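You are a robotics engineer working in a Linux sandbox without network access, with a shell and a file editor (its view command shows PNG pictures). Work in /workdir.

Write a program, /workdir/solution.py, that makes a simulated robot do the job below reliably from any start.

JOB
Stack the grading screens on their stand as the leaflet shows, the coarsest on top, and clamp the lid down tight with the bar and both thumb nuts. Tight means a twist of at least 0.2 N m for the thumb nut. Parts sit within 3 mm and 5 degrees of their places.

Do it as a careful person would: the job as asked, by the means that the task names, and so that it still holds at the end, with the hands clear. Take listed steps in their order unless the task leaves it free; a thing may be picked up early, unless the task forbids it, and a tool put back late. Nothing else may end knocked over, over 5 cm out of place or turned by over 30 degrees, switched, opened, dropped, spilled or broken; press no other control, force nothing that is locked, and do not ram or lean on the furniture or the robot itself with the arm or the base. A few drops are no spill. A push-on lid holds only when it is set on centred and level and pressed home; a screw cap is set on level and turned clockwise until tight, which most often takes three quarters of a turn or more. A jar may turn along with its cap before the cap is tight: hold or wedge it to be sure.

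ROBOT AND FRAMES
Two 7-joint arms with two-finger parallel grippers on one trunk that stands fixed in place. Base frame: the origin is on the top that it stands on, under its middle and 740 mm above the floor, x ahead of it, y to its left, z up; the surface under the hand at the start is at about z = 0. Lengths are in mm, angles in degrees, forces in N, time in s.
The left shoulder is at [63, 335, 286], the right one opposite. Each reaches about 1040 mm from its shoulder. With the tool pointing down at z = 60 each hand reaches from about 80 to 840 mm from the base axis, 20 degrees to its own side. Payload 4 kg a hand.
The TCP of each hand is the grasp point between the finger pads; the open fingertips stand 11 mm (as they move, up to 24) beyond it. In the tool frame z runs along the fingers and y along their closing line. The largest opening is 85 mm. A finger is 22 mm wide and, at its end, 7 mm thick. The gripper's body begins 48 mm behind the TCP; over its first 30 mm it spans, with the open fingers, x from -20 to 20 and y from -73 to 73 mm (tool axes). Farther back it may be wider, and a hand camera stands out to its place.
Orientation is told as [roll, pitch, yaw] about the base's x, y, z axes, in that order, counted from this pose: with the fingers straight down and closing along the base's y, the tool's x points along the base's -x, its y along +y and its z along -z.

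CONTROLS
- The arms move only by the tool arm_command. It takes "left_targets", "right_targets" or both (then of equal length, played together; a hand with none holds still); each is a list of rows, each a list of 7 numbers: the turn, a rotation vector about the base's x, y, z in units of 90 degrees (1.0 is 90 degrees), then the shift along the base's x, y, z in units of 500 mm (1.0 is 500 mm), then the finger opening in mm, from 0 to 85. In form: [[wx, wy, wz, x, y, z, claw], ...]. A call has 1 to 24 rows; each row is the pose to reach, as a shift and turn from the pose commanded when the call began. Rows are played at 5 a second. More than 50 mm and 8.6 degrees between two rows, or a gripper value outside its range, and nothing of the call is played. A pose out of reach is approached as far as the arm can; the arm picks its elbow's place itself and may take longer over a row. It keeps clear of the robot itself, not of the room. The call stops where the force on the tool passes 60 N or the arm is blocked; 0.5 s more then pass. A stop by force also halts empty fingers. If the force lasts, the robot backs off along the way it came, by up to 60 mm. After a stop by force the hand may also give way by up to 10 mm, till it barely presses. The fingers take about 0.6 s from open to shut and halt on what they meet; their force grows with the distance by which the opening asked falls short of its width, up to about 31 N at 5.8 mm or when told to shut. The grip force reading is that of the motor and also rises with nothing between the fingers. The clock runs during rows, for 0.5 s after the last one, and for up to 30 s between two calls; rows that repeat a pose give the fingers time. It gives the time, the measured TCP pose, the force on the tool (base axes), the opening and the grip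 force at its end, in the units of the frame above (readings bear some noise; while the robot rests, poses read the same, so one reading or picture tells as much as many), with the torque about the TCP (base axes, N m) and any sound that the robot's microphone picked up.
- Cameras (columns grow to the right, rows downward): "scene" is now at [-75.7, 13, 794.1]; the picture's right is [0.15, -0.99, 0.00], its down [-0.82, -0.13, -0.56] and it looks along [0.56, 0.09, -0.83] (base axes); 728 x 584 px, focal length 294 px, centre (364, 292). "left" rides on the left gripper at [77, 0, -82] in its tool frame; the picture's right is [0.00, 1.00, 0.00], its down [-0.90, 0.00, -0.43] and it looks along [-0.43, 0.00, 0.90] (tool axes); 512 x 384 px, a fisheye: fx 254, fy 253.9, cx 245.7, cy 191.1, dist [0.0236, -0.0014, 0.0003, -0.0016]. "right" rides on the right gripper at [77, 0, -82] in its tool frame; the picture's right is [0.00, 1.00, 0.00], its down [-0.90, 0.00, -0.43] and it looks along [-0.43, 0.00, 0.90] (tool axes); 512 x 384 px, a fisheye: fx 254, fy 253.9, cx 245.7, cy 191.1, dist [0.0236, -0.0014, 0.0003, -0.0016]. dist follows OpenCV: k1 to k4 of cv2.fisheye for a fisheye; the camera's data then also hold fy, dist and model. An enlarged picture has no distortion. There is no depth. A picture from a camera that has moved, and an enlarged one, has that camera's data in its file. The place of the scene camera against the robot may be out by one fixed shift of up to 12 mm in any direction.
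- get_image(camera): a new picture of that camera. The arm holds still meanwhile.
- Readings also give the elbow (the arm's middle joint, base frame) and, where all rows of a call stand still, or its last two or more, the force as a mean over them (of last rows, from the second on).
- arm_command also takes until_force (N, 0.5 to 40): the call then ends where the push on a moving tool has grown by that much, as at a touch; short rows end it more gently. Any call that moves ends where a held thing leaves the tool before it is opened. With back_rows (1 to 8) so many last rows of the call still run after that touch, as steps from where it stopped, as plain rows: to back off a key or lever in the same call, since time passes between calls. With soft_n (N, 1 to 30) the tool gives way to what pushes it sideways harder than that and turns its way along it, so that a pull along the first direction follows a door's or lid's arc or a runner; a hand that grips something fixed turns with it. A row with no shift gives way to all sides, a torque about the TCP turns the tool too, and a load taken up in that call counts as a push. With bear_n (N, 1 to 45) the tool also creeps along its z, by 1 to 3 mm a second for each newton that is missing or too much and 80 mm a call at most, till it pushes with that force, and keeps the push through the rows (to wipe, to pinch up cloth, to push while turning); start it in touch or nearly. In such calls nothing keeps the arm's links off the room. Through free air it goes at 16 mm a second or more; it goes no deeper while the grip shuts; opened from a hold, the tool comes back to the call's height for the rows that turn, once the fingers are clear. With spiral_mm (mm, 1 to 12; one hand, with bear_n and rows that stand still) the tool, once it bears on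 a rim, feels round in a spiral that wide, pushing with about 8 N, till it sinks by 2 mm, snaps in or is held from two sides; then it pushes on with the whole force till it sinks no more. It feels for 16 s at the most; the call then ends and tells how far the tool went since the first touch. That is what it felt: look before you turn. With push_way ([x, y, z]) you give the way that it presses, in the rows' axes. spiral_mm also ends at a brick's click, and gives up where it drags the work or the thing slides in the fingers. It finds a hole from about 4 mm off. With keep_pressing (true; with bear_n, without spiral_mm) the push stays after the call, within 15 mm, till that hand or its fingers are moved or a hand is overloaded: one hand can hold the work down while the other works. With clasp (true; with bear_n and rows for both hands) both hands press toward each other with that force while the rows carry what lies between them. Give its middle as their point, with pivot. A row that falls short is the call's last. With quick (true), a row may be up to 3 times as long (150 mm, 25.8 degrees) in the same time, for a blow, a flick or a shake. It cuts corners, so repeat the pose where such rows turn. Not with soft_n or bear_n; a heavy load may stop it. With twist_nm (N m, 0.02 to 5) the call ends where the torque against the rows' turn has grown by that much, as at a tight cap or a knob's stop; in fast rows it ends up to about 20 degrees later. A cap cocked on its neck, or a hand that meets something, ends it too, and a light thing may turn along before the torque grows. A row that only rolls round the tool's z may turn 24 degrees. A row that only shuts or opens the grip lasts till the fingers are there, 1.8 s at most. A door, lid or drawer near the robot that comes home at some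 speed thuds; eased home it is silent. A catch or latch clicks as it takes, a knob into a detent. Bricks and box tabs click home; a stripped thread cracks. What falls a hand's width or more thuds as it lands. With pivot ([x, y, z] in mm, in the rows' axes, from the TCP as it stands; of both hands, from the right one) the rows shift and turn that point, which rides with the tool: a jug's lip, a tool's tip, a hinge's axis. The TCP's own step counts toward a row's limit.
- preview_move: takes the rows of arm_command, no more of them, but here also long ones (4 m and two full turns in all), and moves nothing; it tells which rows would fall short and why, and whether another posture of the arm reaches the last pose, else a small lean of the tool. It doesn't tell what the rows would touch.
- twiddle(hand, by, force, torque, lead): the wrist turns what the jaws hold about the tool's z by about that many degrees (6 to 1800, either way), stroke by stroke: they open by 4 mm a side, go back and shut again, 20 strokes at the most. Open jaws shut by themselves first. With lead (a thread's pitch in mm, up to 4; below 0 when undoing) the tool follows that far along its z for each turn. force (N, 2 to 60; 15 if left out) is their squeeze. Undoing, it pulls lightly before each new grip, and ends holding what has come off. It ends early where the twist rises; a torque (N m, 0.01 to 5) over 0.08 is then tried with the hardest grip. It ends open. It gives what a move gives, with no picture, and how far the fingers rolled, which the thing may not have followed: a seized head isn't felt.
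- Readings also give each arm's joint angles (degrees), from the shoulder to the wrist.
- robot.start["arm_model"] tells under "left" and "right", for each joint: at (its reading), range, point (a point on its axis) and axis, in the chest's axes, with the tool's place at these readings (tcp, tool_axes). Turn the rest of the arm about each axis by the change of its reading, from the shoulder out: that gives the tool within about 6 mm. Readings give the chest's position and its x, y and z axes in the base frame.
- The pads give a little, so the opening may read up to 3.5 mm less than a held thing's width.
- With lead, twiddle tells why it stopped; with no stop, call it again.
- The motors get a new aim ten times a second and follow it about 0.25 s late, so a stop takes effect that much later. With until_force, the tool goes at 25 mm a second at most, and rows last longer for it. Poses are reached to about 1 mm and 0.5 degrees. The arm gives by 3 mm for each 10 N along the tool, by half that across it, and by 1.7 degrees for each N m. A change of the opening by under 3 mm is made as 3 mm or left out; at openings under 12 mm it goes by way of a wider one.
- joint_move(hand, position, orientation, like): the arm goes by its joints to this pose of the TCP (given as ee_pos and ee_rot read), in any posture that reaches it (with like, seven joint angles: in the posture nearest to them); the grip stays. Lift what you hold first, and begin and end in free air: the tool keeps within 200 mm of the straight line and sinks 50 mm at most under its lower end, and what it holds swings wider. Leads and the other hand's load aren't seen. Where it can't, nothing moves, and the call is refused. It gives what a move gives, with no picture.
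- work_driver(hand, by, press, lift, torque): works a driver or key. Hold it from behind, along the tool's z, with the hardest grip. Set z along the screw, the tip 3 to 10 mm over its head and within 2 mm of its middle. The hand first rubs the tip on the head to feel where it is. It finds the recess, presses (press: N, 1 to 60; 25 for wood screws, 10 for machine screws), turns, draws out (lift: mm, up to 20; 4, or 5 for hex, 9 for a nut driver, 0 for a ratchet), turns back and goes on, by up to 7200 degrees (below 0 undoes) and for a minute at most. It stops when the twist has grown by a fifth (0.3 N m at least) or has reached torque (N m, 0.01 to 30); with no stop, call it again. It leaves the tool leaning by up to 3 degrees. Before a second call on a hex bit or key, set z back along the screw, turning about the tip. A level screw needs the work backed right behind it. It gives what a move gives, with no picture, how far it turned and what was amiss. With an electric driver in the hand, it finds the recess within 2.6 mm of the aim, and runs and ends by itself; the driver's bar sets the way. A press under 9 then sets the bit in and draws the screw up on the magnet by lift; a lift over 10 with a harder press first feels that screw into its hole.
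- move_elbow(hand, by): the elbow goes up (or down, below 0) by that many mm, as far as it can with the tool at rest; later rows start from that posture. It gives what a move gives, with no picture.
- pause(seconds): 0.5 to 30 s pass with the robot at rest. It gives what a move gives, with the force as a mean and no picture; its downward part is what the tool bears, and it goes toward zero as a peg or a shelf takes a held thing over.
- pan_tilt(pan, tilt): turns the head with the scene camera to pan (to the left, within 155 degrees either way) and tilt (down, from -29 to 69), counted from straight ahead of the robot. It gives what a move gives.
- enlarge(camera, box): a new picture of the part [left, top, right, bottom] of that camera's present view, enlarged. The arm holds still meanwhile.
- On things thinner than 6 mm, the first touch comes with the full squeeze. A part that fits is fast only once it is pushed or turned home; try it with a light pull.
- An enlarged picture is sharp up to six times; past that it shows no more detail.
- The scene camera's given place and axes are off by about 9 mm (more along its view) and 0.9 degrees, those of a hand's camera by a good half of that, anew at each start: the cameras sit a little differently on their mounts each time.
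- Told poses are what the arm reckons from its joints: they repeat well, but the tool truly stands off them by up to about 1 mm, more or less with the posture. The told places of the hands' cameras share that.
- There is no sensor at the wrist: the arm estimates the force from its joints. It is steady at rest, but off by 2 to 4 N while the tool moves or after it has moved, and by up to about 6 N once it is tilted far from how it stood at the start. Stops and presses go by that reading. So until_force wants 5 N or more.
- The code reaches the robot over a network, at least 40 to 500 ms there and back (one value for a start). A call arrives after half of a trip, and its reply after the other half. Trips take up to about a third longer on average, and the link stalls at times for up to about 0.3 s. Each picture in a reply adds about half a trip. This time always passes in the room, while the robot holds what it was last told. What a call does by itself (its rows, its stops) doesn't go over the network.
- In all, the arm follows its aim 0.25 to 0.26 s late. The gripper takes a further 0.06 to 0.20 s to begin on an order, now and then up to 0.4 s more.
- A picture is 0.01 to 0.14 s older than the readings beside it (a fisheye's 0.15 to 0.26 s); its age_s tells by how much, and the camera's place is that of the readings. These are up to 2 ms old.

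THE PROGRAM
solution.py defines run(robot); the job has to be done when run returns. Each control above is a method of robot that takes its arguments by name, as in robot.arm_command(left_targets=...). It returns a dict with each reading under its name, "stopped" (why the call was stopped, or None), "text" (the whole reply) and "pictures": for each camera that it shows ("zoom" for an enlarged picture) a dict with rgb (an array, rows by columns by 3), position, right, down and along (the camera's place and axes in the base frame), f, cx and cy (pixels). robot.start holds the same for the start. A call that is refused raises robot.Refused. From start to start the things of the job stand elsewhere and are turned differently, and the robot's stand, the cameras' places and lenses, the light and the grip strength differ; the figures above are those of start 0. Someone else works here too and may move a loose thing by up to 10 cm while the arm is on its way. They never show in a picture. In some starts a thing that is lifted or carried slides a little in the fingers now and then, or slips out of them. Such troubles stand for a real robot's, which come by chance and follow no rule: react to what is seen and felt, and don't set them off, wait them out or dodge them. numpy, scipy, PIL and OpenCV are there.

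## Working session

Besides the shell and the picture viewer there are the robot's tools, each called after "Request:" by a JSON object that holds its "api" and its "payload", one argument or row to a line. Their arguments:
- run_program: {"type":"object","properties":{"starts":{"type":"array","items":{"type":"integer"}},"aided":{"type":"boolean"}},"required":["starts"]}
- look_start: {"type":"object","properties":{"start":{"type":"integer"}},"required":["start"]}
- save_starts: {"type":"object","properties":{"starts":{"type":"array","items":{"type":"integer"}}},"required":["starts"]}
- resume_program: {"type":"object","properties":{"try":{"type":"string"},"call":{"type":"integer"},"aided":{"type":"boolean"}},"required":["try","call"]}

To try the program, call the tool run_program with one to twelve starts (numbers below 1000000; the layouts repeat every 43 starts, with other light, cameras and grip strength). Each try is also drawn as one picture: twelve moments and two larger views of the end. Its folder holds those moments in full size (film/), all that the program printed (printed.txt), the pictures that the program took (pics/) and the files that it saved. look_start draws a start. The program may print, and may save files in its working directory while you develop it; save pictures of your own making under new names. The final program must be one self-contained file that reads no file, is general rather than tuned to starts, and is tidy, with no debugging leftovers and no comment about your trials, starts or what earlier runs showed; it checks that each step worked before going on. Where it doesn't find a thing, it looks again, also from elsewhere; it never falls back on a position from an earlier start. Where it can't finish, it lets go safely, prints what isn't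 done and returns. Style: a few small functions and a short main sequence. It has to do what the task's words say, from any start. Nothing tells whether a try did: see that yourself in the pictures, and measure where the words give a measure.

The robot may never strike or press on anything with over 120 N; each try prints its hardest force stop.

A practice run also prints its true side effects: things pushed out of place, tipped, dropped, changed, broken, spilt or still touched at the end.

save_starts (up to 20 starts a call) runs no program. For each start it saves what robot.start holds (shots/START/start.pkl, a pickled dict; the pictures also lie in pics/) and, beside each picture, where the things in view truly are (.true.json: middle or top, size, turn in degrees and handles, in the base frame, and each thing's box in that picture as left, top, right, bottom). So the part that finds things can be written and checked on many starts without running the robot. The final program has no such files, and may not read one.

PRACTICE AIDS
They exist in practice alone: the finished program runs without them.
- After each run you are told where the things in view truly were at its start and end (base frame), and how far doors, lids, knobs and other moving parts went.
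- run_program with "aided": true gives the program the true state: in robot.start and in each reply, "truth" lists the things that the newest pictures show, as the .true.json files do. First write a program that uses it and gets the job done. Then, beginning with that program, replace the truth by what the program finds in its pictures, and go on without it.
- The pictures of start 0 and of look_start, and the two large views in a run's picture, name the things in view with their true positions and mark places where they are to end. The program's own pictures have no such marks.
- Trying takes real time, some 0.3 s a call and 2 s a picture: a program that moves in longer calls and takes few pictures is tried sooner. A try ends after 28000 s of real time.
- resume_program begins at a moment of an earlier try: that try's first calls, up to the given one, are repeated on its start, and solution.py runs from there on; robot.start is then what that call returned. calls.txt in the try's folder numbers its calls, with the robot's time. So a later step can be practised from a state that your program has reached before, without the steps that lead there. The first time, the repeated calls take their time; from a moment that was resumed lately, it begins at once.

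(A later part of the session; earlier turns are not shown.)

```bash
cd /workdir; ls; ls runs; wc -l src/*.py; cat src/a_head.py src/b_parts.py
```

```text
dev
mont.py
pics
runs
shots
solution.py
src
start0
002_start0
003_start0
004_start0
005_start0
006_start0
007_start0
008_start0
009_start0
010_start0
011_start0
012_start0
013_start0
014_start1
014_start17
014_start2
   91 src/a_head.py
   81 src/b_parts.py
  151 src/c_view.py
   67 src/d_fit.py
  173 src/e_arm.py
  146 src/f_bench.py
  177 src/g_motion.py
  284 src/h_job.py
   44 src/z_debug.py
 1214 total
"""Stack the grading screens on their stand and clamp the lid down with the bar and both nuts.

Poses are 4 x 4 matrices in the base frame, in mm and degrees. A part's frame lies under its
middle with x along its tab or its length; the stand's x points to its front. A hand's frame lies
at the TCP with z up the gripper and x away from the camera, as the robot's [roll, pitch, yaw] has it.
"""
import itertools
from collections import namedtuple

import cv2
import numpy as np
from scipy.optimize import least_squares
from scipy.spatial.distance import cdist
from scipy.spatial.transform import Rotation

inv, norm = np.linalg.inv, np.linalg.norm


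class Mishap(Exception):
    """A step went wrong; it may be tried again."""


class Slip(Mishap):
    """The hand lost what it held."""


# ---------------------------------------------------------------- geometry

def pose(x=0.0, y=0.0, z=0.0, yaw=0.0, pitch=0.0, roll=0.0):
    """A pose, or a stack of poses where arrays are given."""
    values = np.stack(np.broadcast_arrays(x, y, z, roll, pitch, yaw), -1)
    matrix = np.tile(np.eye(4), values.shape[:-1] + (1, 1))
    matrix[..., :3, :3] = Rotation.from_euler("xyz", values[..., 3:], degrees=True).as_matrix()
    matrix[..., :3, 3] = values[..., :3]
    return matrix


def raised(frame, by):
    return pose(z=by) @ frame


def place(frame, points):
    """Points of a frame in the base frame."""
    return np.asarray(points, float) @ frame[:3, :3].T + frame[:3, 3]


def turned(frames, edge):
    """An outline's points and tangents in the base frame, for one pose or a stack of them."""
    axes = np.swapaxes(frames[..., :3, :3], -1, -2)
    return np.concatenate([edge[:, :3] @ axes + frames[..., None, :3, 3], edge[:, 3:] @ axes], -1)


def heading(frame):
    return np.degrees(np.arctan2(frame[1, 0], frame[0, 0]))


def turn_between(a, b):
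    """Rotation vector, in degrees about the base's axes, that takes frame a to frame b."""
    return Rotation.from_matrix(b[:3, :3] @ a[:3, :3].T).as_rotvec(degrees=True)


def apart(a, b):
    """Level distance between two frames."""
    return norm(a[:2, 3] - b[:2, 3])


def mesh(half, step):
    """Points of a level square grid."""
    steps = np.arange(-half, half + 1, step)
    return np.array([(x, y, 0) for x in steps for y in steps], float)


def circle(radius, z, count, x=0.0, y=0.0):
    """Points of a level circle, each with its tangent."""
    angle = (np.arange(count) + 0.5) * 2 * np.pi / count
    cos, sin, zero = np.cos(angle), np.sin(angle), np.zeros(count)
    return np.c_[x + radius * cos, y + radius * sin, zero + z, -sin, cos, zero]


def line(start, end, count):
    """Points of a straight edge, each with its tangent."""
    way = np.subtract(end, start)
    return np.c_[np.linspace(start, end, count), np.tile(way / norm(way), (count, 1))]


def rectangle(half_x, half_y, z, corner, step):
    """The straight parts of a level rectangle's sides."""
    x, y = half_x - corner, half_y - corner
    return np.vstack([line((-x, s * half_y, z), (x, s * half_y, z), int(2 * x / step) + 2) for s in (-1, 1)]
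                     + [line((s * half_x, -y, z), (s * half_x, y, z), int(2 * y / step) + 2) for s in (-1, 1)])


# ---------------------------------------------------------------- the things of the job

ROD, STUD_TOP, PLATE, LEVEL = 74, 196, 16, 26  # rods' offset, their top, the seat's height, the rise per screen

# rim: edges by which a thing is found; paint: points that show its colour; outline: edges that its pose is
# fitted to; bulk: upright blocks (x, y, half length, half width, rounding, top); turns: yaws at which it is the same
Shape = namedtuple("Shape", "rim paint outline bulk turns")

TAB = np.vstack([line((60, side, 21), (83, side, 21), 8) for side in (-10, 10)] + [line((86.5, -7, 21), (86.5, 7, 21), 5)])
RING = Shape(circle(51, 32, 90), circle(50, 32, 48),
             np.vstack([circle(52.3, 31.5, 60), circle(45.3, 3, 60), TAB]),
             [(0, 0, 0, 0, 52, 32), (69, 0, 18, 10, 0, 21)], [0])
LID = Shape(np.vstack([circle(22, 24, 40), circle(52, 10, 40)]), circle(16, 24, 24),
            np.vstack([circle(21.8, 24, 40), circle(52, 10, 60)]),
            [(0, 0, 0, 0, 52, 11), (0, 0, 0, 0, 22, 24)], range(0, 360, 15))
BAR = Shape(rectangle(89, 14, 14, 5, 3), rectangle(84, 8, 14, 0, 6),
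            np.vstack([rectangle(89, 14, 14, 7, 5), circle(5, 14, 20, -ROD), circle(5, 14, 20, ROD)]),
            [(0, 0, 89, 14, 0, 14)], [0, 180])
BAR_ON_EDGE = Shape(rectangle(89, 7, 28, 3, 3), rectangle(84, 3, 28, 0, 6), rectangle(89, 7, 28, 3, 5),
                    [(0, 0, 89, 7, 0, 28)], [0, 180])
NUT = Shape(circle(13.5, 14, 32), circle(9.5, 14, 24), np.vstack([circle(13.4, 14, 32), circle(4, 14, 24)]),
            [(0, 0, 0, 0, 14, 14)], range(0, 360, 15))
PLATE_EDGE = rectangle(65.2, 95.2, 13.5, 8, 12)
STAND = Shape(np.vstack([rectangle(65, 95, 16, 5, 5), circle(53, 19, 40)]), rectangle(58, 66, 16, 0, 8),
              np.vstack([PLATE_EDGE] + [circle(3.75, 17.2, 16, x, y) for x in (-52, 52) for y in (-82, 82)]
                        + [circle(2.9, STUD_TOP, 16, 0, y) for y in (-ROD, ROD)]),
              [(0, 0, 65, 95, 0, 19), (0, -ROD, 0, 0, 7, STUD_TOP), (0, ROD, 0, 0, 7, STUD_TOP)], [0, 180])

# Ranges of hue, saturation and brightness, with the bench as white; the surer colours come first.
Part = namedtuple("Part", "shape hue saturation brightness")
ANY_HUE = (-60, 300)
PARTS = {
    "stand": Part(STAND, ANY_HUE, (0, 0.2), (0.25, 0.8)),
    "blue screen": Part(RING, (200, 240), (0.2, 1), (0.15, 9)),
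    "green screen": Part(RING, (105, 155), (0.18, 1), (0.15, 9)),
    "yellow screen": Part(RING, (36, 55), (0.3, 1), (0.2, 9)),
    "red screen": Part(RING, (-15, 15), (0.22, 1), (0.2, 9)),
    "bar": Part(BAR, (22, 36), (0.27, 1), (0.35, 9)),
    "lid": Part(LID, ANY_HUE, (0, 1), (0, 0.5)),
    "pan": Part(RING, ANY_HUE, (0, 0.22), (0.35, 9)),
    "nut": Part(NUT, (33, 70), (0.25, 1), (0.4, 9)),
}
TOPPLED = {"bar": BAR_ON_EDGE}  # how a part may land when it falls

# The leaflet's steps: each part and its seat on the stand, tabs to the front.
STEPS = [(name, pose(z=PLATE + level * LEVEL)) for level, name in enumerate(
    ["pan", "blue screen", "green screen", "yellow screen", "red screen", "lid"])]
STEPS += [("bar", pose(z=170, yaw=90)), ("nut", pose(y=-ROD, z=184)), ("nut", pose(y=ROD, z=184))]

# frame: the hand in the part's frame; exact: fit to set the part on the stand, not only to shift it on the bench
Grip = namedtuple("Grip", "frame width exact cost")


def finger_reach(opening):
    """How far the fingertips stand beyond the TCP."""
    return 24 - 13 * (opening / 85) ** 2.2


def grip(x, tip, width, lean, exact, cost=0, yaw=0, around=0):
    """A grip whose lowest fingertip corner is at height tip."""
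    tip += 11 * abs(np.sin(np.radians(lean)))
    frame = pose(yaw=around) @ pose(x, 0, tip, yaw, lean) @ pose(z=finger_reach(width))
    return Grip(frame, width, exact, cost + 0.4 * abs(lean))


def grips(shape):
    leans = (0, 10, -10, 20, -20, 30, -30, 40, -40)
    if shape is RING:
        return ([grip(71 - 0.27 * min(lean, 0), 4, 20, lean, -20 <= lean <= 30) for lean in leans if lean >= -30]
                + [grip(71 + 0.27 * max(lean, 0), 4, 20, lean, False, 3, 180) for lean in leans if lean <= 30]
                + [grip(50, 14, 3.5, lean, False, 8, yaw, around)
                   for lean in leans[:5] for yaw in (90, -90) for around in range(45, 316, 45)])
    if shape is BAR:
        return [grip(x, 2.5, 28, lean, x == 0 and abs(lean) <= 20, 0.15 * abs(x)) for lean in leans for x in (0, -45, 45)]
    if shape is BAR_ON_EDGE:
        return [grip(0, 19, 20, lean, False) for lean in leans]
    if shape is LID:
        return [grip(-4 * np.tan(np.radians(lean)), 13, 44, lean, -10 <= lean <= 30) for lean in leans]
    return [grip(-4 * np.tan(np.radians(lean)), 2.5, 27.5, lean, lean == 0) for lean in leans]
```

```bash
cd /workdir; cat src/h_job.py
```

```text
# ---------------------------------------------------------------- the job

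TWIST = 0.35  # N m that the nuts are tightened to
ENTRY = {"bar": 26, "nut": 12}  # how far above its seat a part first meets the stand; 6 for the others
THREAD = 8  # how far above its seat a nut meets its thread


class Job:
    def __init__(self, robot):
        self.robot = robot
        self.arms = [Arm(robot, "left"), Arm(robot, "right")]
        self.bench = self.survey()

    def survey(self):
        """Make out the bench from the first pictures; where they don't show the stand, turn the head."""
        reply, shoulders = self.robot.start, [arm.shoulder for arm in self.arms]
        hands = [arm.view(reply) for arm in self.arms]
        for pan in (0, -35, 35, -70, 70):
            try:
                return Bench([View(reply["pictures"]["scene"]), *hands], shoulders)
            except Mishap:
                self.robot.pan_tilt(pan=pan, tilt=50)
                reply, hands = self.robot.get_image(camera="scene"), [arm.look() for arm in self.arms]
        raise Mishap("the stand is not in sight")

    def travel(self, arm, goal, drop=0.0, room=0.0):
        """Bring a hand to a pose through free air, with room to go down by drop and for the elbow to swing."""
        joints = arm.solve(goal)
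        if joints is None:
            raise Mishap("out of reach")
        way, gap = plan_way(self.bench, arm, joints)
        if gap < 0:
            raise Mishap("there is no clear way")
        elbow = [*(arm.shoulder + place(goal, (0, 0, 310))) / 2, room]
        swept = np.vstack([*sweep(arm, way), hand_balls(raised(goal, -drop), 85), elbow])
        make_room(self.bench, self.arms[arm is self.arms[0]], arm, swept)
        follow(arm, way, goal)

    def look(self, arm):
        return self.bench.balance(arm.look())

    def calibrate(self, arm):
        """Look at the stand from several sides, to learn its exact place and how the hand's camera sits."""
        bench, views = self.bench, []
        for spot in (pose(71, 0, 320), pose(0, 0, 245, 90), pose(0, 0, 245, -90), pose(100, 0, 190, 0, 20),
                     pose(55, 0, 90), pose(75, 0, 110, 0, -12)):
            if ease(arm, bench.stand @ spot, 40, bench.fixed() + bench.loose(), 0) is None:
                continue
            arm.jaws(40)
            self.travel(arm, bench.stand @ spot)
            views.append(self.look(arm))
            if len(views) == 1:
                bench.refine(views[0])
        if len(views) >= 3:
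            mount, stand, support = fit_mount(views, arm.mount, bench.stand)
            log("calibrated", arm.side, len(views), show(inv(arm.mount) @ mount), show(stand), support)
            if support > 0.7:
                arm.mount, arm.stand, bench.stand = mount, stand, pose(*stand[:2, 3], 0, heading(stand))
                bench.learn(views[2::-1])

    def find(self, name):
        """A loose thing of that name; where none is known, look for it from the head and then with the hands."""
        bench = self.bench
        if bench.next_of(name) is None:
            view = View(self.robot.get_image(camera="scene")["pictures"]["scene"])
            bench.note(bench.balance(view), bench.stand, 600, 3)
        spots = [pose(*place(bench.stand, (x, y, 330))) for x in (-170, 30, 230) for y in (-380, -130, 130, 330)]
        for spot in sorted(spots, key=lambda spot: apart(spot, bench.lost)):
            if bench.next_of(name):
                break
            options = [(best[0] - apart(arm.aim, best[1]) / 200, arm, best[1]) for arm in self.arms for best in [best_hand(
                arm, alike(spot, NUT, heading(arm.aim)), Grip(pose(60), 40, False, 0), bench.fixed(), 0)] if best]
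            if options:
                _, arm, hand = max(options, key=lambda option: option[0])
                self.travel(arm, hand)
                bench.note(self.look(arm), spot, 330, 2.5)
        if bench.next_of(name) is None:
            raise Mishap(f"no {name} is to be seen")
        return bench.next_of(name)

    def inspect(self, arm, thing):
        """Measure a thing from just above; it is forgotten where it isn't there."""
        view = self.look(arm)
        there = not thing.on_bench or thing in self.bench.note(view, thing.pose, 220, 2)
        turn = 3 * (len(thing.shape.turns) < 3)
        where, support = fit_pose(view, thing.shape.outline, thing.pose, (2, 2, 0, turn, 0, 0))
        if there and (support < 0.75 or not thing.on_bench):
            tilted, better = fit_pose(view, thing.shape.outline, where, (3, 3, 4, turn, 4, 4))
            if better > support + 0.1 * thing.on_bench and tilted[2, 3] > -1.5:
                where, support = tilted, better
        log("inspect", thing.name, there, show(where), thing.score, support, thing.shape is BAR_ON_EDGE)
        if not there or support < 0.45:
            self.bench.forget(thing)
            raise Mishap(f"the {thing.name} isn't where it was")
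        thing.pose = where

    def approach(self, thing, seat, shift):
        """Bring a hand over a thing, until a look from there bears the plan out; gives that plan."""
        move = plan_move(self.bench, self.arms, thing, seat, shift)
        for _ in range(4):
            arm = move.arm
            log("take", thing.name, arm.side, move.seated, round(move.worth, 1), show(move.take), move.put is not None and show(move.put))
            arm.jaws(move.grip.width + PLAY)
            self.travel(arm, raised(move.take, HOVER), HOVER)
            self.inspect(arm, thing)
            move = plan_move(self.bench, self.arms, thing, seat, shift)
            above = raised(move.take, HOVER)
            if move.arm is arm and apart(above, arm.aim) < 20 and norm(turn_between(above, arm.aim)) < 16:
                arm.claw = move.grip.width + PLAY
                arm.slide(above)
                return move
        raise Mishap(f"the {thing.name} could not be made out")

    def straddle(self, move):
        """Lower the open fingers round a thing."""
        arm = move.arm
        if arm.slide(move.take, 5, until_force=10) and (arm.hand - move.take)[2, 3] > 3:
            side = move.grip.width / 2 + PLAY / 2 + 3
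            tips = place(arm.hand, [(0, y, -finger_reach(arm.claw)) for y in (-side, side)])
            self.bench.felt += [(x, y, 0, 0, 0, 3, z) for x, y, z in tips]
            raise Mishap("the fingers met something")

    def tip_over(self, thing, move):
        """Push a part that stands on its edge over, to the freer side."""
        arm, obstacles = move.arm, self.bench.fixed() + self.bench.loose(thing)
        push = max((move.take @ pose(y=y) for y in (-34, 34)), key=lambda hand: clearance(hand_balls(hand, arm.claw), obstacles))
        arm.slide(push, 4, until_force=10)
        thing.pose, thing.shape = pose(*0.6 * (push - move.take)[:3, 3]) @ thing.pose, PARTS[thing.name].shape
        arm.slide(raised(move.take, HOVER))

    def lift(self, thing, move):
        """Grip a thing and lift it."""
        arm = move.arm
        arm.jaws(0)
        width = float(arm.read("gripper_width"))
        log("gripped", width, show(inv(move.take) @ arm.hand))
        if abs(width - move.grip.width) > 3.2:
            raise Mishap(f"the fingers missed the {thing.name}")
        arm.load = Load(thing, inv(move.grip.frame), width)
        self.bench.forget(thing)
        arm.rise(HOVER, 12)

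    def set_down(self, arm, put):
        """Set the held thing down on the bench."""
        thing, held, width = arm.load
        self.travel(arm, raised(put, HOVER), HOVER)
        arm.slide(raised(put, 12), 10, until_force=10)
        arm.slide(raised(put, -1), 2, until_force=7)
        arm.jaws(width + PLAY)
        self.bench.things.append(Thing(thing.name, put @ held))
        arm.rise(HOVER)

    def measure_hold(self, arm):
        """The held part's pose in the hand, as the camera shows it."""
        thing, held, _ = arm.load
        view, shape = self.look(arm), thing.shape
        turn = 0.3 * (len(shape.turns) < 3)
        pivot = pose(*place(inv(held), (0, 0, -14)))
        where, support = fit_pose(view, shape.outline, arm.hand @ held, (3, 0.5, 3, turn, 2, 0.3), pivot)
        log("hold", show(inv(held) @ inv(arm.hand) @ where), support)
        if support > 0.55:
            arm.load = arm.load._replace(held=inv(arm.hand) @ where)
        return arm.load.held

    def lower(self, arm, seat, entry, rest):
        """Lower the held part until it rests that far above its seat; where it catches, aim anew and feel for the way in."""
        for attempt in range(5):
            held = self.measure_hold(arm)
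            arm.slide(raised(seat, entry + 4) @ inv(held), 8)
            goal = raised(seat, rest) @ inv(held)
            arm.slide(raised(goal, -2), 1.5, until_force=7)
            log("down", show(inv(seat) @ arm.hand @ held), round((arm.hand - goal)[2, 3], 1), arm.read("force"))
            if attempt and (arm.hand - goal)[2, 3] > 2.8:
                arm.stay(None, bear_n=8, spiral_mm=1 + attempt)
                log("spiral", show(inv(seat) @ arm.hand @ held), round((arm.hand - goal)[2, 3], 1), arm.reading["text"].splitlines()[-1])
            if (arm.hand - goal)[2, 3] <= 2.8:
                return
            arm.rise(10)
            self.travel(arm, raised(seat, entry + 8) @ inv(held))
        raise Mishap(f"the {arm.load.thing.name} doesn't go on")

    def set_on(self, name, move):
        """Set the held part on its seat and let go; a nut is turned tight."""
        arm, seat = move.arm, move.put @ inv(move.grip.frame)
        entry, over = ENTRY.get(name, 6), STUD_TOP + 30 - seat[2, 3]
        self.travel(arm, raised(move.put, over), over, 300 * (name == "nut"))
        arm.slide(raised(seat, over) @ inv(self.measure_hold(arm)))
        if arm.slide(raised(seat, entry + 8) @ inv(arm.load.held), 8, until_force=10):
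            raise Mishap(f"the {name} met something on its way down")
        self.lower(arm, seat, entry, THREAD * (name == "nut"))
        if name == "nut":
            return self.tighten(arm, move.put, seat)
        arm.jaws(move.grip.width + PLAY)
        arm.rise(60)
        self.check(arm, name, seat)

    def check(self, arm, name, seat):
        """Make sure that a part sits on its seat; else it counts as loose again."""
        shape = PARTS[name].shape
        where, support = fit_pose(self.look(arm), shape.outline, seat, (2, 2, 3, 2 * (len(shape.turns) < 3), 2, 2))
        log("check", name, show(inv(seat) @ where), support)
        if support < 0.5:
            raise Mishap(f"the {name} isn't on the stand")
        if apart(where, seat) > 2.5 or abs((where - seat)[2, 3]) > 2 or norm(turn_between(where, seat)) > 3:
            self.bench.things.append(Thing(name, where))
            raise Mishap(f"the {name} doesn't sit right")

    def tighten(self, arm, put, seat):
        """Turn a nut down, with the hand centred anew for each run, until it is seen low and turns no further."""
        arm.load, tight = None, False
        for _ in range(9):
            stopped = arm.call("twiddle", hand=arm.side, by=900, force=15, torque=TWIST, lead=1.25)
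            held_firm, rolled = "rose to the torque" in str(stopped), arm.reading["fingers rolled"]
            log("twiddle", stopped, arm.reading.get("fingers rolled"), show(inv(seat) @ arm.hand), arm.joints)
            arm.claw = 48.0
            arm.stay(None)
            arm.rise(35)
            if tight and held_firm and abs(rolled) < 90:
                return
            self.travel(arm, raised(put, 35), 35, 300)
            where, support = fit_pose(self.look(arm), NUT.outline, raised(seat, 4), (0.7, 0.7, 4, 0, 0, 0))
            height = (where - seat)[2, 3]
            log("nut", show(inv(seat) @ where), support)
            if support < 0.5:
                raise Mishap("the nut isn't on its stud")
            tight = held_firm and height < 2.5
            arm.slide(raised(put, np.clip(height, 2.5, THREAD)), 6, until_force=10)
        raise Mishap("the nut doesn't get tight")

    def recover(self, mishap):
        """After a mishap: put back what is held, note where what slipped may lie, and lift the hands."""
        for arm in self.arms:
            if arm.load and not isinstance(mishap, Slip):
                try:
                    arm.rise(HOVER if arm.aim[2, 3] < HOVER + 40 else 30)
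                    self.set_down(arm, arm.load.thing.pose @ inv(arm.load.held))
                except Mishap as further:
                    mishap = further
            if arm.load:
                where = arm.hand @ arm.load.held
                self.bench.things.append(Thing(arm.load.thing.name, pose(*where[:2, 3], 0, heading(where))))
            arm.jaws(max(arm.claw, float(arm.read("gripper_width")) + PLAY) if arm.claw == 0 else arm.claw)
            if arm.aim[2, 3] < 100:
                arm.rise(110 - arm.aim[2, 3])

    def handle(self, thing, seat, shift=False):
        """Do the next thing that brings a part nearer to its seat; gives whether it now sits there."""
        move = self.approach(thing, seat, shift)
        self.straddle(move)
        if move.put is None:
            self.tip_over(thing, move)
            return False
        self.lift(thing, move)
        if move.seated:
            self.set_on(thing.name, move)
        else:
            self.set_down(move.arm, move.put)
        return move.seated

    def mount(self, name, seat):
        """Do one step of the leaflet, trying again after a mishap."""
        for _ in range(16):
            try:
                first = in_the_way(self.bench, self.arms)
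                if self.handle(*first, shift=True) if first else self.handle(self.find(name), seat):
                    self.bench.mounted.append((name, seat))
                    self.bench.felt.clear()
                    return
            except Mishap as mishap:
                log(f"MISHAP {name}: {mishap}")
                self.recover(mishap)
        raise Mishap(f"the {name} is not in place")


def run(robot):
    job = Job(robot)
    for arm in job.arms:
        job.calibrate(arm)
    for name, seat in STEPS:
        job.mount(name, seat)
    for arm in job.arms:
        arm.rise(max(CRUISE - arm.aim[2, 3], 0))
```

```bash
cd /workdir; cat src/c_view.py src/d_fit.py
```

```text
# ---------------------------------------------------------------- seeing

def told_camera(picture):
    camera, axes = pose(*picture["position"]), np.column_stack([picture[axis] for axis in ("right", "down", "along")])
    camera[:3, :3] = Rotation.from_matrix(axes).as_matrix()
    return camera


class View:
    """A picture with its camera's pose; a hand's picture also knows where that hand's fingers are."""

    def __init__(self, picture, hand=None, mount=None, opening=0.0):
        self.picture, self.hand, self.opening = picture, hand, opening
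        self.camera = told_camera(picture) if hand is None else hand @ mount
        self.rgb = cv2.GaussianBlur(np.asarray(picture["rgb"], np.float32), (0, 0), 0.6)

    def balance(self, bench):
        """Scale the colours so that these points, most of them bare bench, are white."""
        shown = self.colours(self.project(bench[None]))[0][self.sees(bench)]
        if len(shown) < 30:
            shown = self.rgb.reshape(-1, 3)
        self.rgb /= np.median(shown, axis=0)
        return self

    def project(self, points):
        lens = self.picture
        x, y, z = np.moveaxis(place(inv(self.camera), points), -1, 0)
        if lens.get("model") == "fisheye":
            radius = np.hypot(x, y) + 1e-9
            angle = np.minimum(np.arctan2(radius, z), 1.5)
            scale = angle * np.polyval([*lens["dist"][::-1], 1], angle ** 2) / radius
        else:
            scale = 1 / np.maximum(z, 1e-3)
        return np.stack([lens["f"] * x * scale + lens["cx"], lens.get("fy", lens["f"]) * y * scale + lens["cy"]], -1)

    def project_edge(self, edge):
        """An outline's pixels and its directions there."""
        pixels = self.project(edge[..., :3])
        along = self.project(edge[..., :3] + 0.1 * edge[..., 3:]) - pixels
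        return pixels, along / (norm(along, axis=-1, keepdims=True) + 1e-9)

    def colours(self, pixels):
        return cv2.remap(self.rgb, pixels.astype(np.float32), None, cv2.INTER_LINEAR, borderMode=cv2.BORDER_REPLICATE)

    def sees(self, points, posts=()):
        """Which points lie in the picture, neither behind the camera's own gripper nor behind a post."""
        pixels, (height, width) = self.project(points), self.rgb.shape[:2]
        seen = np.all((pixels > 2) & (pixels < [width - 3, height - 3]), axis=-1)
        if self.hand is not None:
            eye, local = place(inv(self.hand), self.camera[:3, 3]), place(inv(self.hand), points)
            seen &= norm(pixels - [self.picture["cx"], self.picture["cy"]], axis=-1) < 1.08 * self.picture["f"]
            for face in (-11, -4, 4, 11):
                share = (face - eye[0]) / np.maximum(local[..., 0] - eye[0], 1e-6)
                _, y, z = np.moveaxis(eye + (local - eye) * share[..., None], -1, 0)
                aside, above = np.abs(y) - self.opening / 2, z + finger_reach(self.opening) + 2
                finger = (above > 0) & (aside > -1.5) & (aside < np.maximum(10, above - 10))
                seen &= ~((share < 1) & (finger | (z > 44)))
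        sight = self.camera[:3, 3] - points
        for x, y, radius, top in posts:
            to_post = [x, y] - points[..., :2]
            share = (to_post * sight[..., :2]).sum(-1) / (sight[..., :2] ** 2 + 1e-9).sum(-1)
            share = np.clip(share, 0, np.minimum((top - points[..., 2]) / sight[..., 2], 1))
            seen &= (norm(to_post - sight[..., :2] * share[..., None], axis=-1) > radius) | (share < 0)
        return seen


class Plan:
    """A square of the bench as seen from straight above, rebuilt from one view."""

    def __init__(self, view, frame, half, cell, posts=()):
        self.view, self.frame, self.cell, self.posts = view, frame, cell, posts
        self.steps = np.arange(-half, half + cell / 2, cell)
        self.layers = {}

    def layer(self, z):
        """Colours, edge directions (as doubled angles) and visibility at a height."""
        if z not in self.layers:
            x, y = np.meshgrid(self.steps, self.steps)
            points = place(self.frame, np.dstack([x, y, np.full_like(x, z)]))
            rgb, seen = self.view.colours(self.view.project(points)), self.view.sees(points, self.posts)
            smooth = cv2.GaussianBlur(np.sqrt(rgb), (0, 0), 0.6)
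            slope = cv2.Sobel(smooth, -1, 1, 0) + 1j * cv2.Sobel(smooth, -1, 0, 1)
            edges = (slope ** 2).sum(2) / ((np.abs(slope) ** 2).sum(2) + 0.03)
            self.layers[z] = rgb, edges * seen, seen
        return self.layers[z]

    def total(self, layer, points, weights):
        """For every cell, the weighted sum of a layer over points set off from that cell."""
        cells = np.rint(points[:, 1::-1] / self.cell).astype(int)
        reach = np.abs(cells).max()
        kernel = np.zeros((2 * reach + 1,) * 2, np.float32)
        np.add.at(kernel, tuple((cells + reach).T), weights)
        return cv2.filter2D(layer.astype(np.float32), -1, kernel, borderType=cv2.BORDER_CONSTANT)

    def rim_match(self, rim):
        """For every cell, how well the edges there follow a rim."""
        score = 0
        for z in set(rim[:, 2]):
            level, edges = rim[rim[:, 2] == z], self.layer(z)[1]
            across = -(level[:, 3] + 1j * level[:, 4]) ** 2
            score = score + self.total(edges.real, level, across.real) + self.total(edges.imag, level, across.imag)
        return np.maximum(score / len(rim), 0)

    def candidates(self, part, count):
        """The best places for a part, as (score, pose)."""
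        shape = part.shape
        rgb, _, seen = self.layer(shape.paint[0, 2])
        paint, scores = painted(part, rgb) & seen, []
        if shape is NUT:  # brass turns white where it mirrors a lamp
            around = cv2.morphologyEx(rgb[..., 0], cv2.MORPH_OPEN, np.ones((int(40 / self.cell),) * 2))
            paint |= seen & (rgb[..., 0] > 1.2 * around) & (rgb[..., 0] > 1.1)
        yaws = range(0, 180, 6) if len(shape.turns) == 2 else [0]
        for yaw in yaws:
            points, rim = turned(pose(yaw=yaw), shape.paint), turned(pose(yaw=yaw), shape.rim)
            share, visible = (self.total(layer, points, 1 / len(points)) for layer in (paint, seen))
            if shape is NUT:
                share -= self.total(paint, circle(25, 0, 32), 1 / 32)
            scores.append(share * self.rim_match(rim) / np.maximum(visible, 0.6) ** 1.7)
        best, found = np.max(scores, axis=0), []
        for _ in range(count):
            row, column = np.unravel_index(best.argmax(), best.shape)
            yaw = yaws[np.argmax([score[row, column] for score in scores])]
            where = self.frame @ pose(self.steps[column], self.steps[row], 0, yaw)
            found.append((float(best[row, column]), turn_to_tab(self.view, part, where) if shape is RING else where))
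            cv2.circle(best, (int(column), int(row)), int(24 / self.cell), 0, -1)
        return found


def painted(part, rgb):
    """Where a picture shows the part's colour."""
    hsv = cv2.cvtColor(rgb, cv2.COLOR_RGB2HSV)
    hsv[..., 0] = (hsv[..., 0] + 60) % 360 - 60
    return cv2.inRange(hsv, *np.array(part[1:], float).T.copy()) > 0


def contrast(view, edges, gap):
    """For each of several outlines, how clearly the colours differ gap pixels to either side of it."""
    pixels, along = view.project_edge(edges)
    across = gap * along[..., ::-1] * [1, -1]
    step = ((view.colours(pixels + across) ** 0.5 - view.colours(pixels - across) ** 0.5) ** 2).sum(-1)
    return step / (step + 0.01)


def turn_to_tab(view, part, ring):
    """A ring's pose, turned to where its tab shows."""
    frames = ring @ pose(yaw=np.arange(0, 360, 2))
    edges, faces = turned(frames, TAB), turned(frames, TAB * [0.96, 0.7, 1, 1, 1, 1])[..., :3]
    score = contrast(view, edges, 1.5) * view.sees(edges[..., :3]) * painted(part, view.colours(view.project(faces)))
    return frames[score.mean(1).argmax()]


def trace(view, edge, reach):
    """The picture's edges within reach (pixels) of an outline: their pixels, normals and weights."""
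    pixels, along = view.project_edge(edge)
    normal = along[:, ::-1] * [1, -1]
    offsets = np.arange(-reach - 1, reach + 1.25, 0.5)
    grid = pixels[:, None] + offsets[:, None] * normal[:, None]
    profile = np.mean([view.colours(grid + k * along[:, None]) for k in (-1, 0, 1)], axis=0) ** 0.5
    slope = norm(profile[:, 2:] - profile[:, :-2], axis=2)
    before, peak, after = slope[:, :-2], slope[:, 1:-1], slope[:, 2:]
    strength = np.where((peak >= before) & (peak >= after), peak, 0)
    best = np.arange(len(edge)), (np.sqrt(strength) * np.exp(-0.5 * (offsets[2:-2] / reach) ** 2)).argmax(1)
    shift = offsets[2:-2][best[1]] + 0.25 * ((after - before) / np.maximum(2 * peak - before - after, 1e-6))[best]
    weight = (strength[best] ** 2 + 1e-9) / (strength[best] ** 2 + 0.015 ** 2)
    return pixels + np.clip(shift, -reach, reach)[:, None] * normal, normal, weight * view.sees(edge[:, :3])


def fit(sights, start, spread, reaches):
    """The parameters for which sights(parameters), a list of (view, outline), follows the pictures' edges.

    Also gives the share of the outlines' visible points that then lie on an edge.
    """
    x = start / spread
    for reach in reaches:
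        traces = [trace(view, edge, reach) for view, edge in sights(x * spread)]
        weights = np.concatenate([weight for _, _, weight in traces])

        def misses(x):
            return np.concatenate([((view.project(edge[:, :3]) - pixels) * normal).sum(1)
                                   for (view, edge), (pixels, normal, _) in zip(sights(x * spread), traces)])

        x = least_squares(lambda x: np.r_[misses(x) * weights, 0.5 * x], x, loss="cauchy", f_scale=reach / 4,
                          max_nfev=12).x
    return x * spread, float(np.sum(weights * (np.abs(misses(x)) < 1)) / max(np.count_nonzero(weights), 20))


def fit_pose(view, outline, guess, spread, pivot=np.eye(4)):
    """A part's pose near a guess, and how well its outline shows there.

    spread is how far it may be off (x, y, z, yaw, pitch, roll) about a pivot in the part's frame.
    """
    def posed(x):
        return guess @ pivot @ pose(*np.transpose(x)) @ inv(pivot)

    spread, pool, random = np.maximum(spread, 1e-3), np.zeros((1, 6)), np.random.default_rng(0)
    for scale, gap in ((1, 3), (0.4, 2), (0.2, 1.5), (0.08, 1)):
        trials = np.vstack([pool, random.choice(pool, 900) + scale * spread * random.normal(size=(900, 6))])
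        edges = turned(posed(trials), outline)
        seen = view.sees(edges[len(pool) - 1, :, :3])
        score = (contrast(view, edges, gap) * seen).sum(1) / max(seen.sum(), 1) - 0.003 * ((trials / spread) ** 2).sum(1)
        pool = trials[np.argsort(score)[-30:]]
    x, support = fit(lambda x: [(view, turned(posed(x), outline))], pool[-1], spread, (2.5, 2, 1.5))
    return posed(x), support


def fit_mount(views, mount, stand):
    """How a camera truly sits on its hand, and where the stand is, from several views of the stand."""
    def sights(x, outline):
        for view in views:
            view.camera = view.hand @ mount @ pose(*x[:6])
        return [(view, turned(stand @ pose(*x[6:]), outline)) for view in views]

    spread = np.array([5, 5, 5, 0.6, 0.6, 0.6, 8, 8, 1, 3, 0.1, 0.1])
    x, _ = fit(lambda x: sights(x, PLATE_EDGE), np.zeros(12), spread, (14, 8, 4))
    x, support = fit(lambda x: sights(x, STAND.outline), x, spread, (3, 2, 1.5))
    return mount @ pose(*x[:6]), stand @ pose(*x[6:]), support
```

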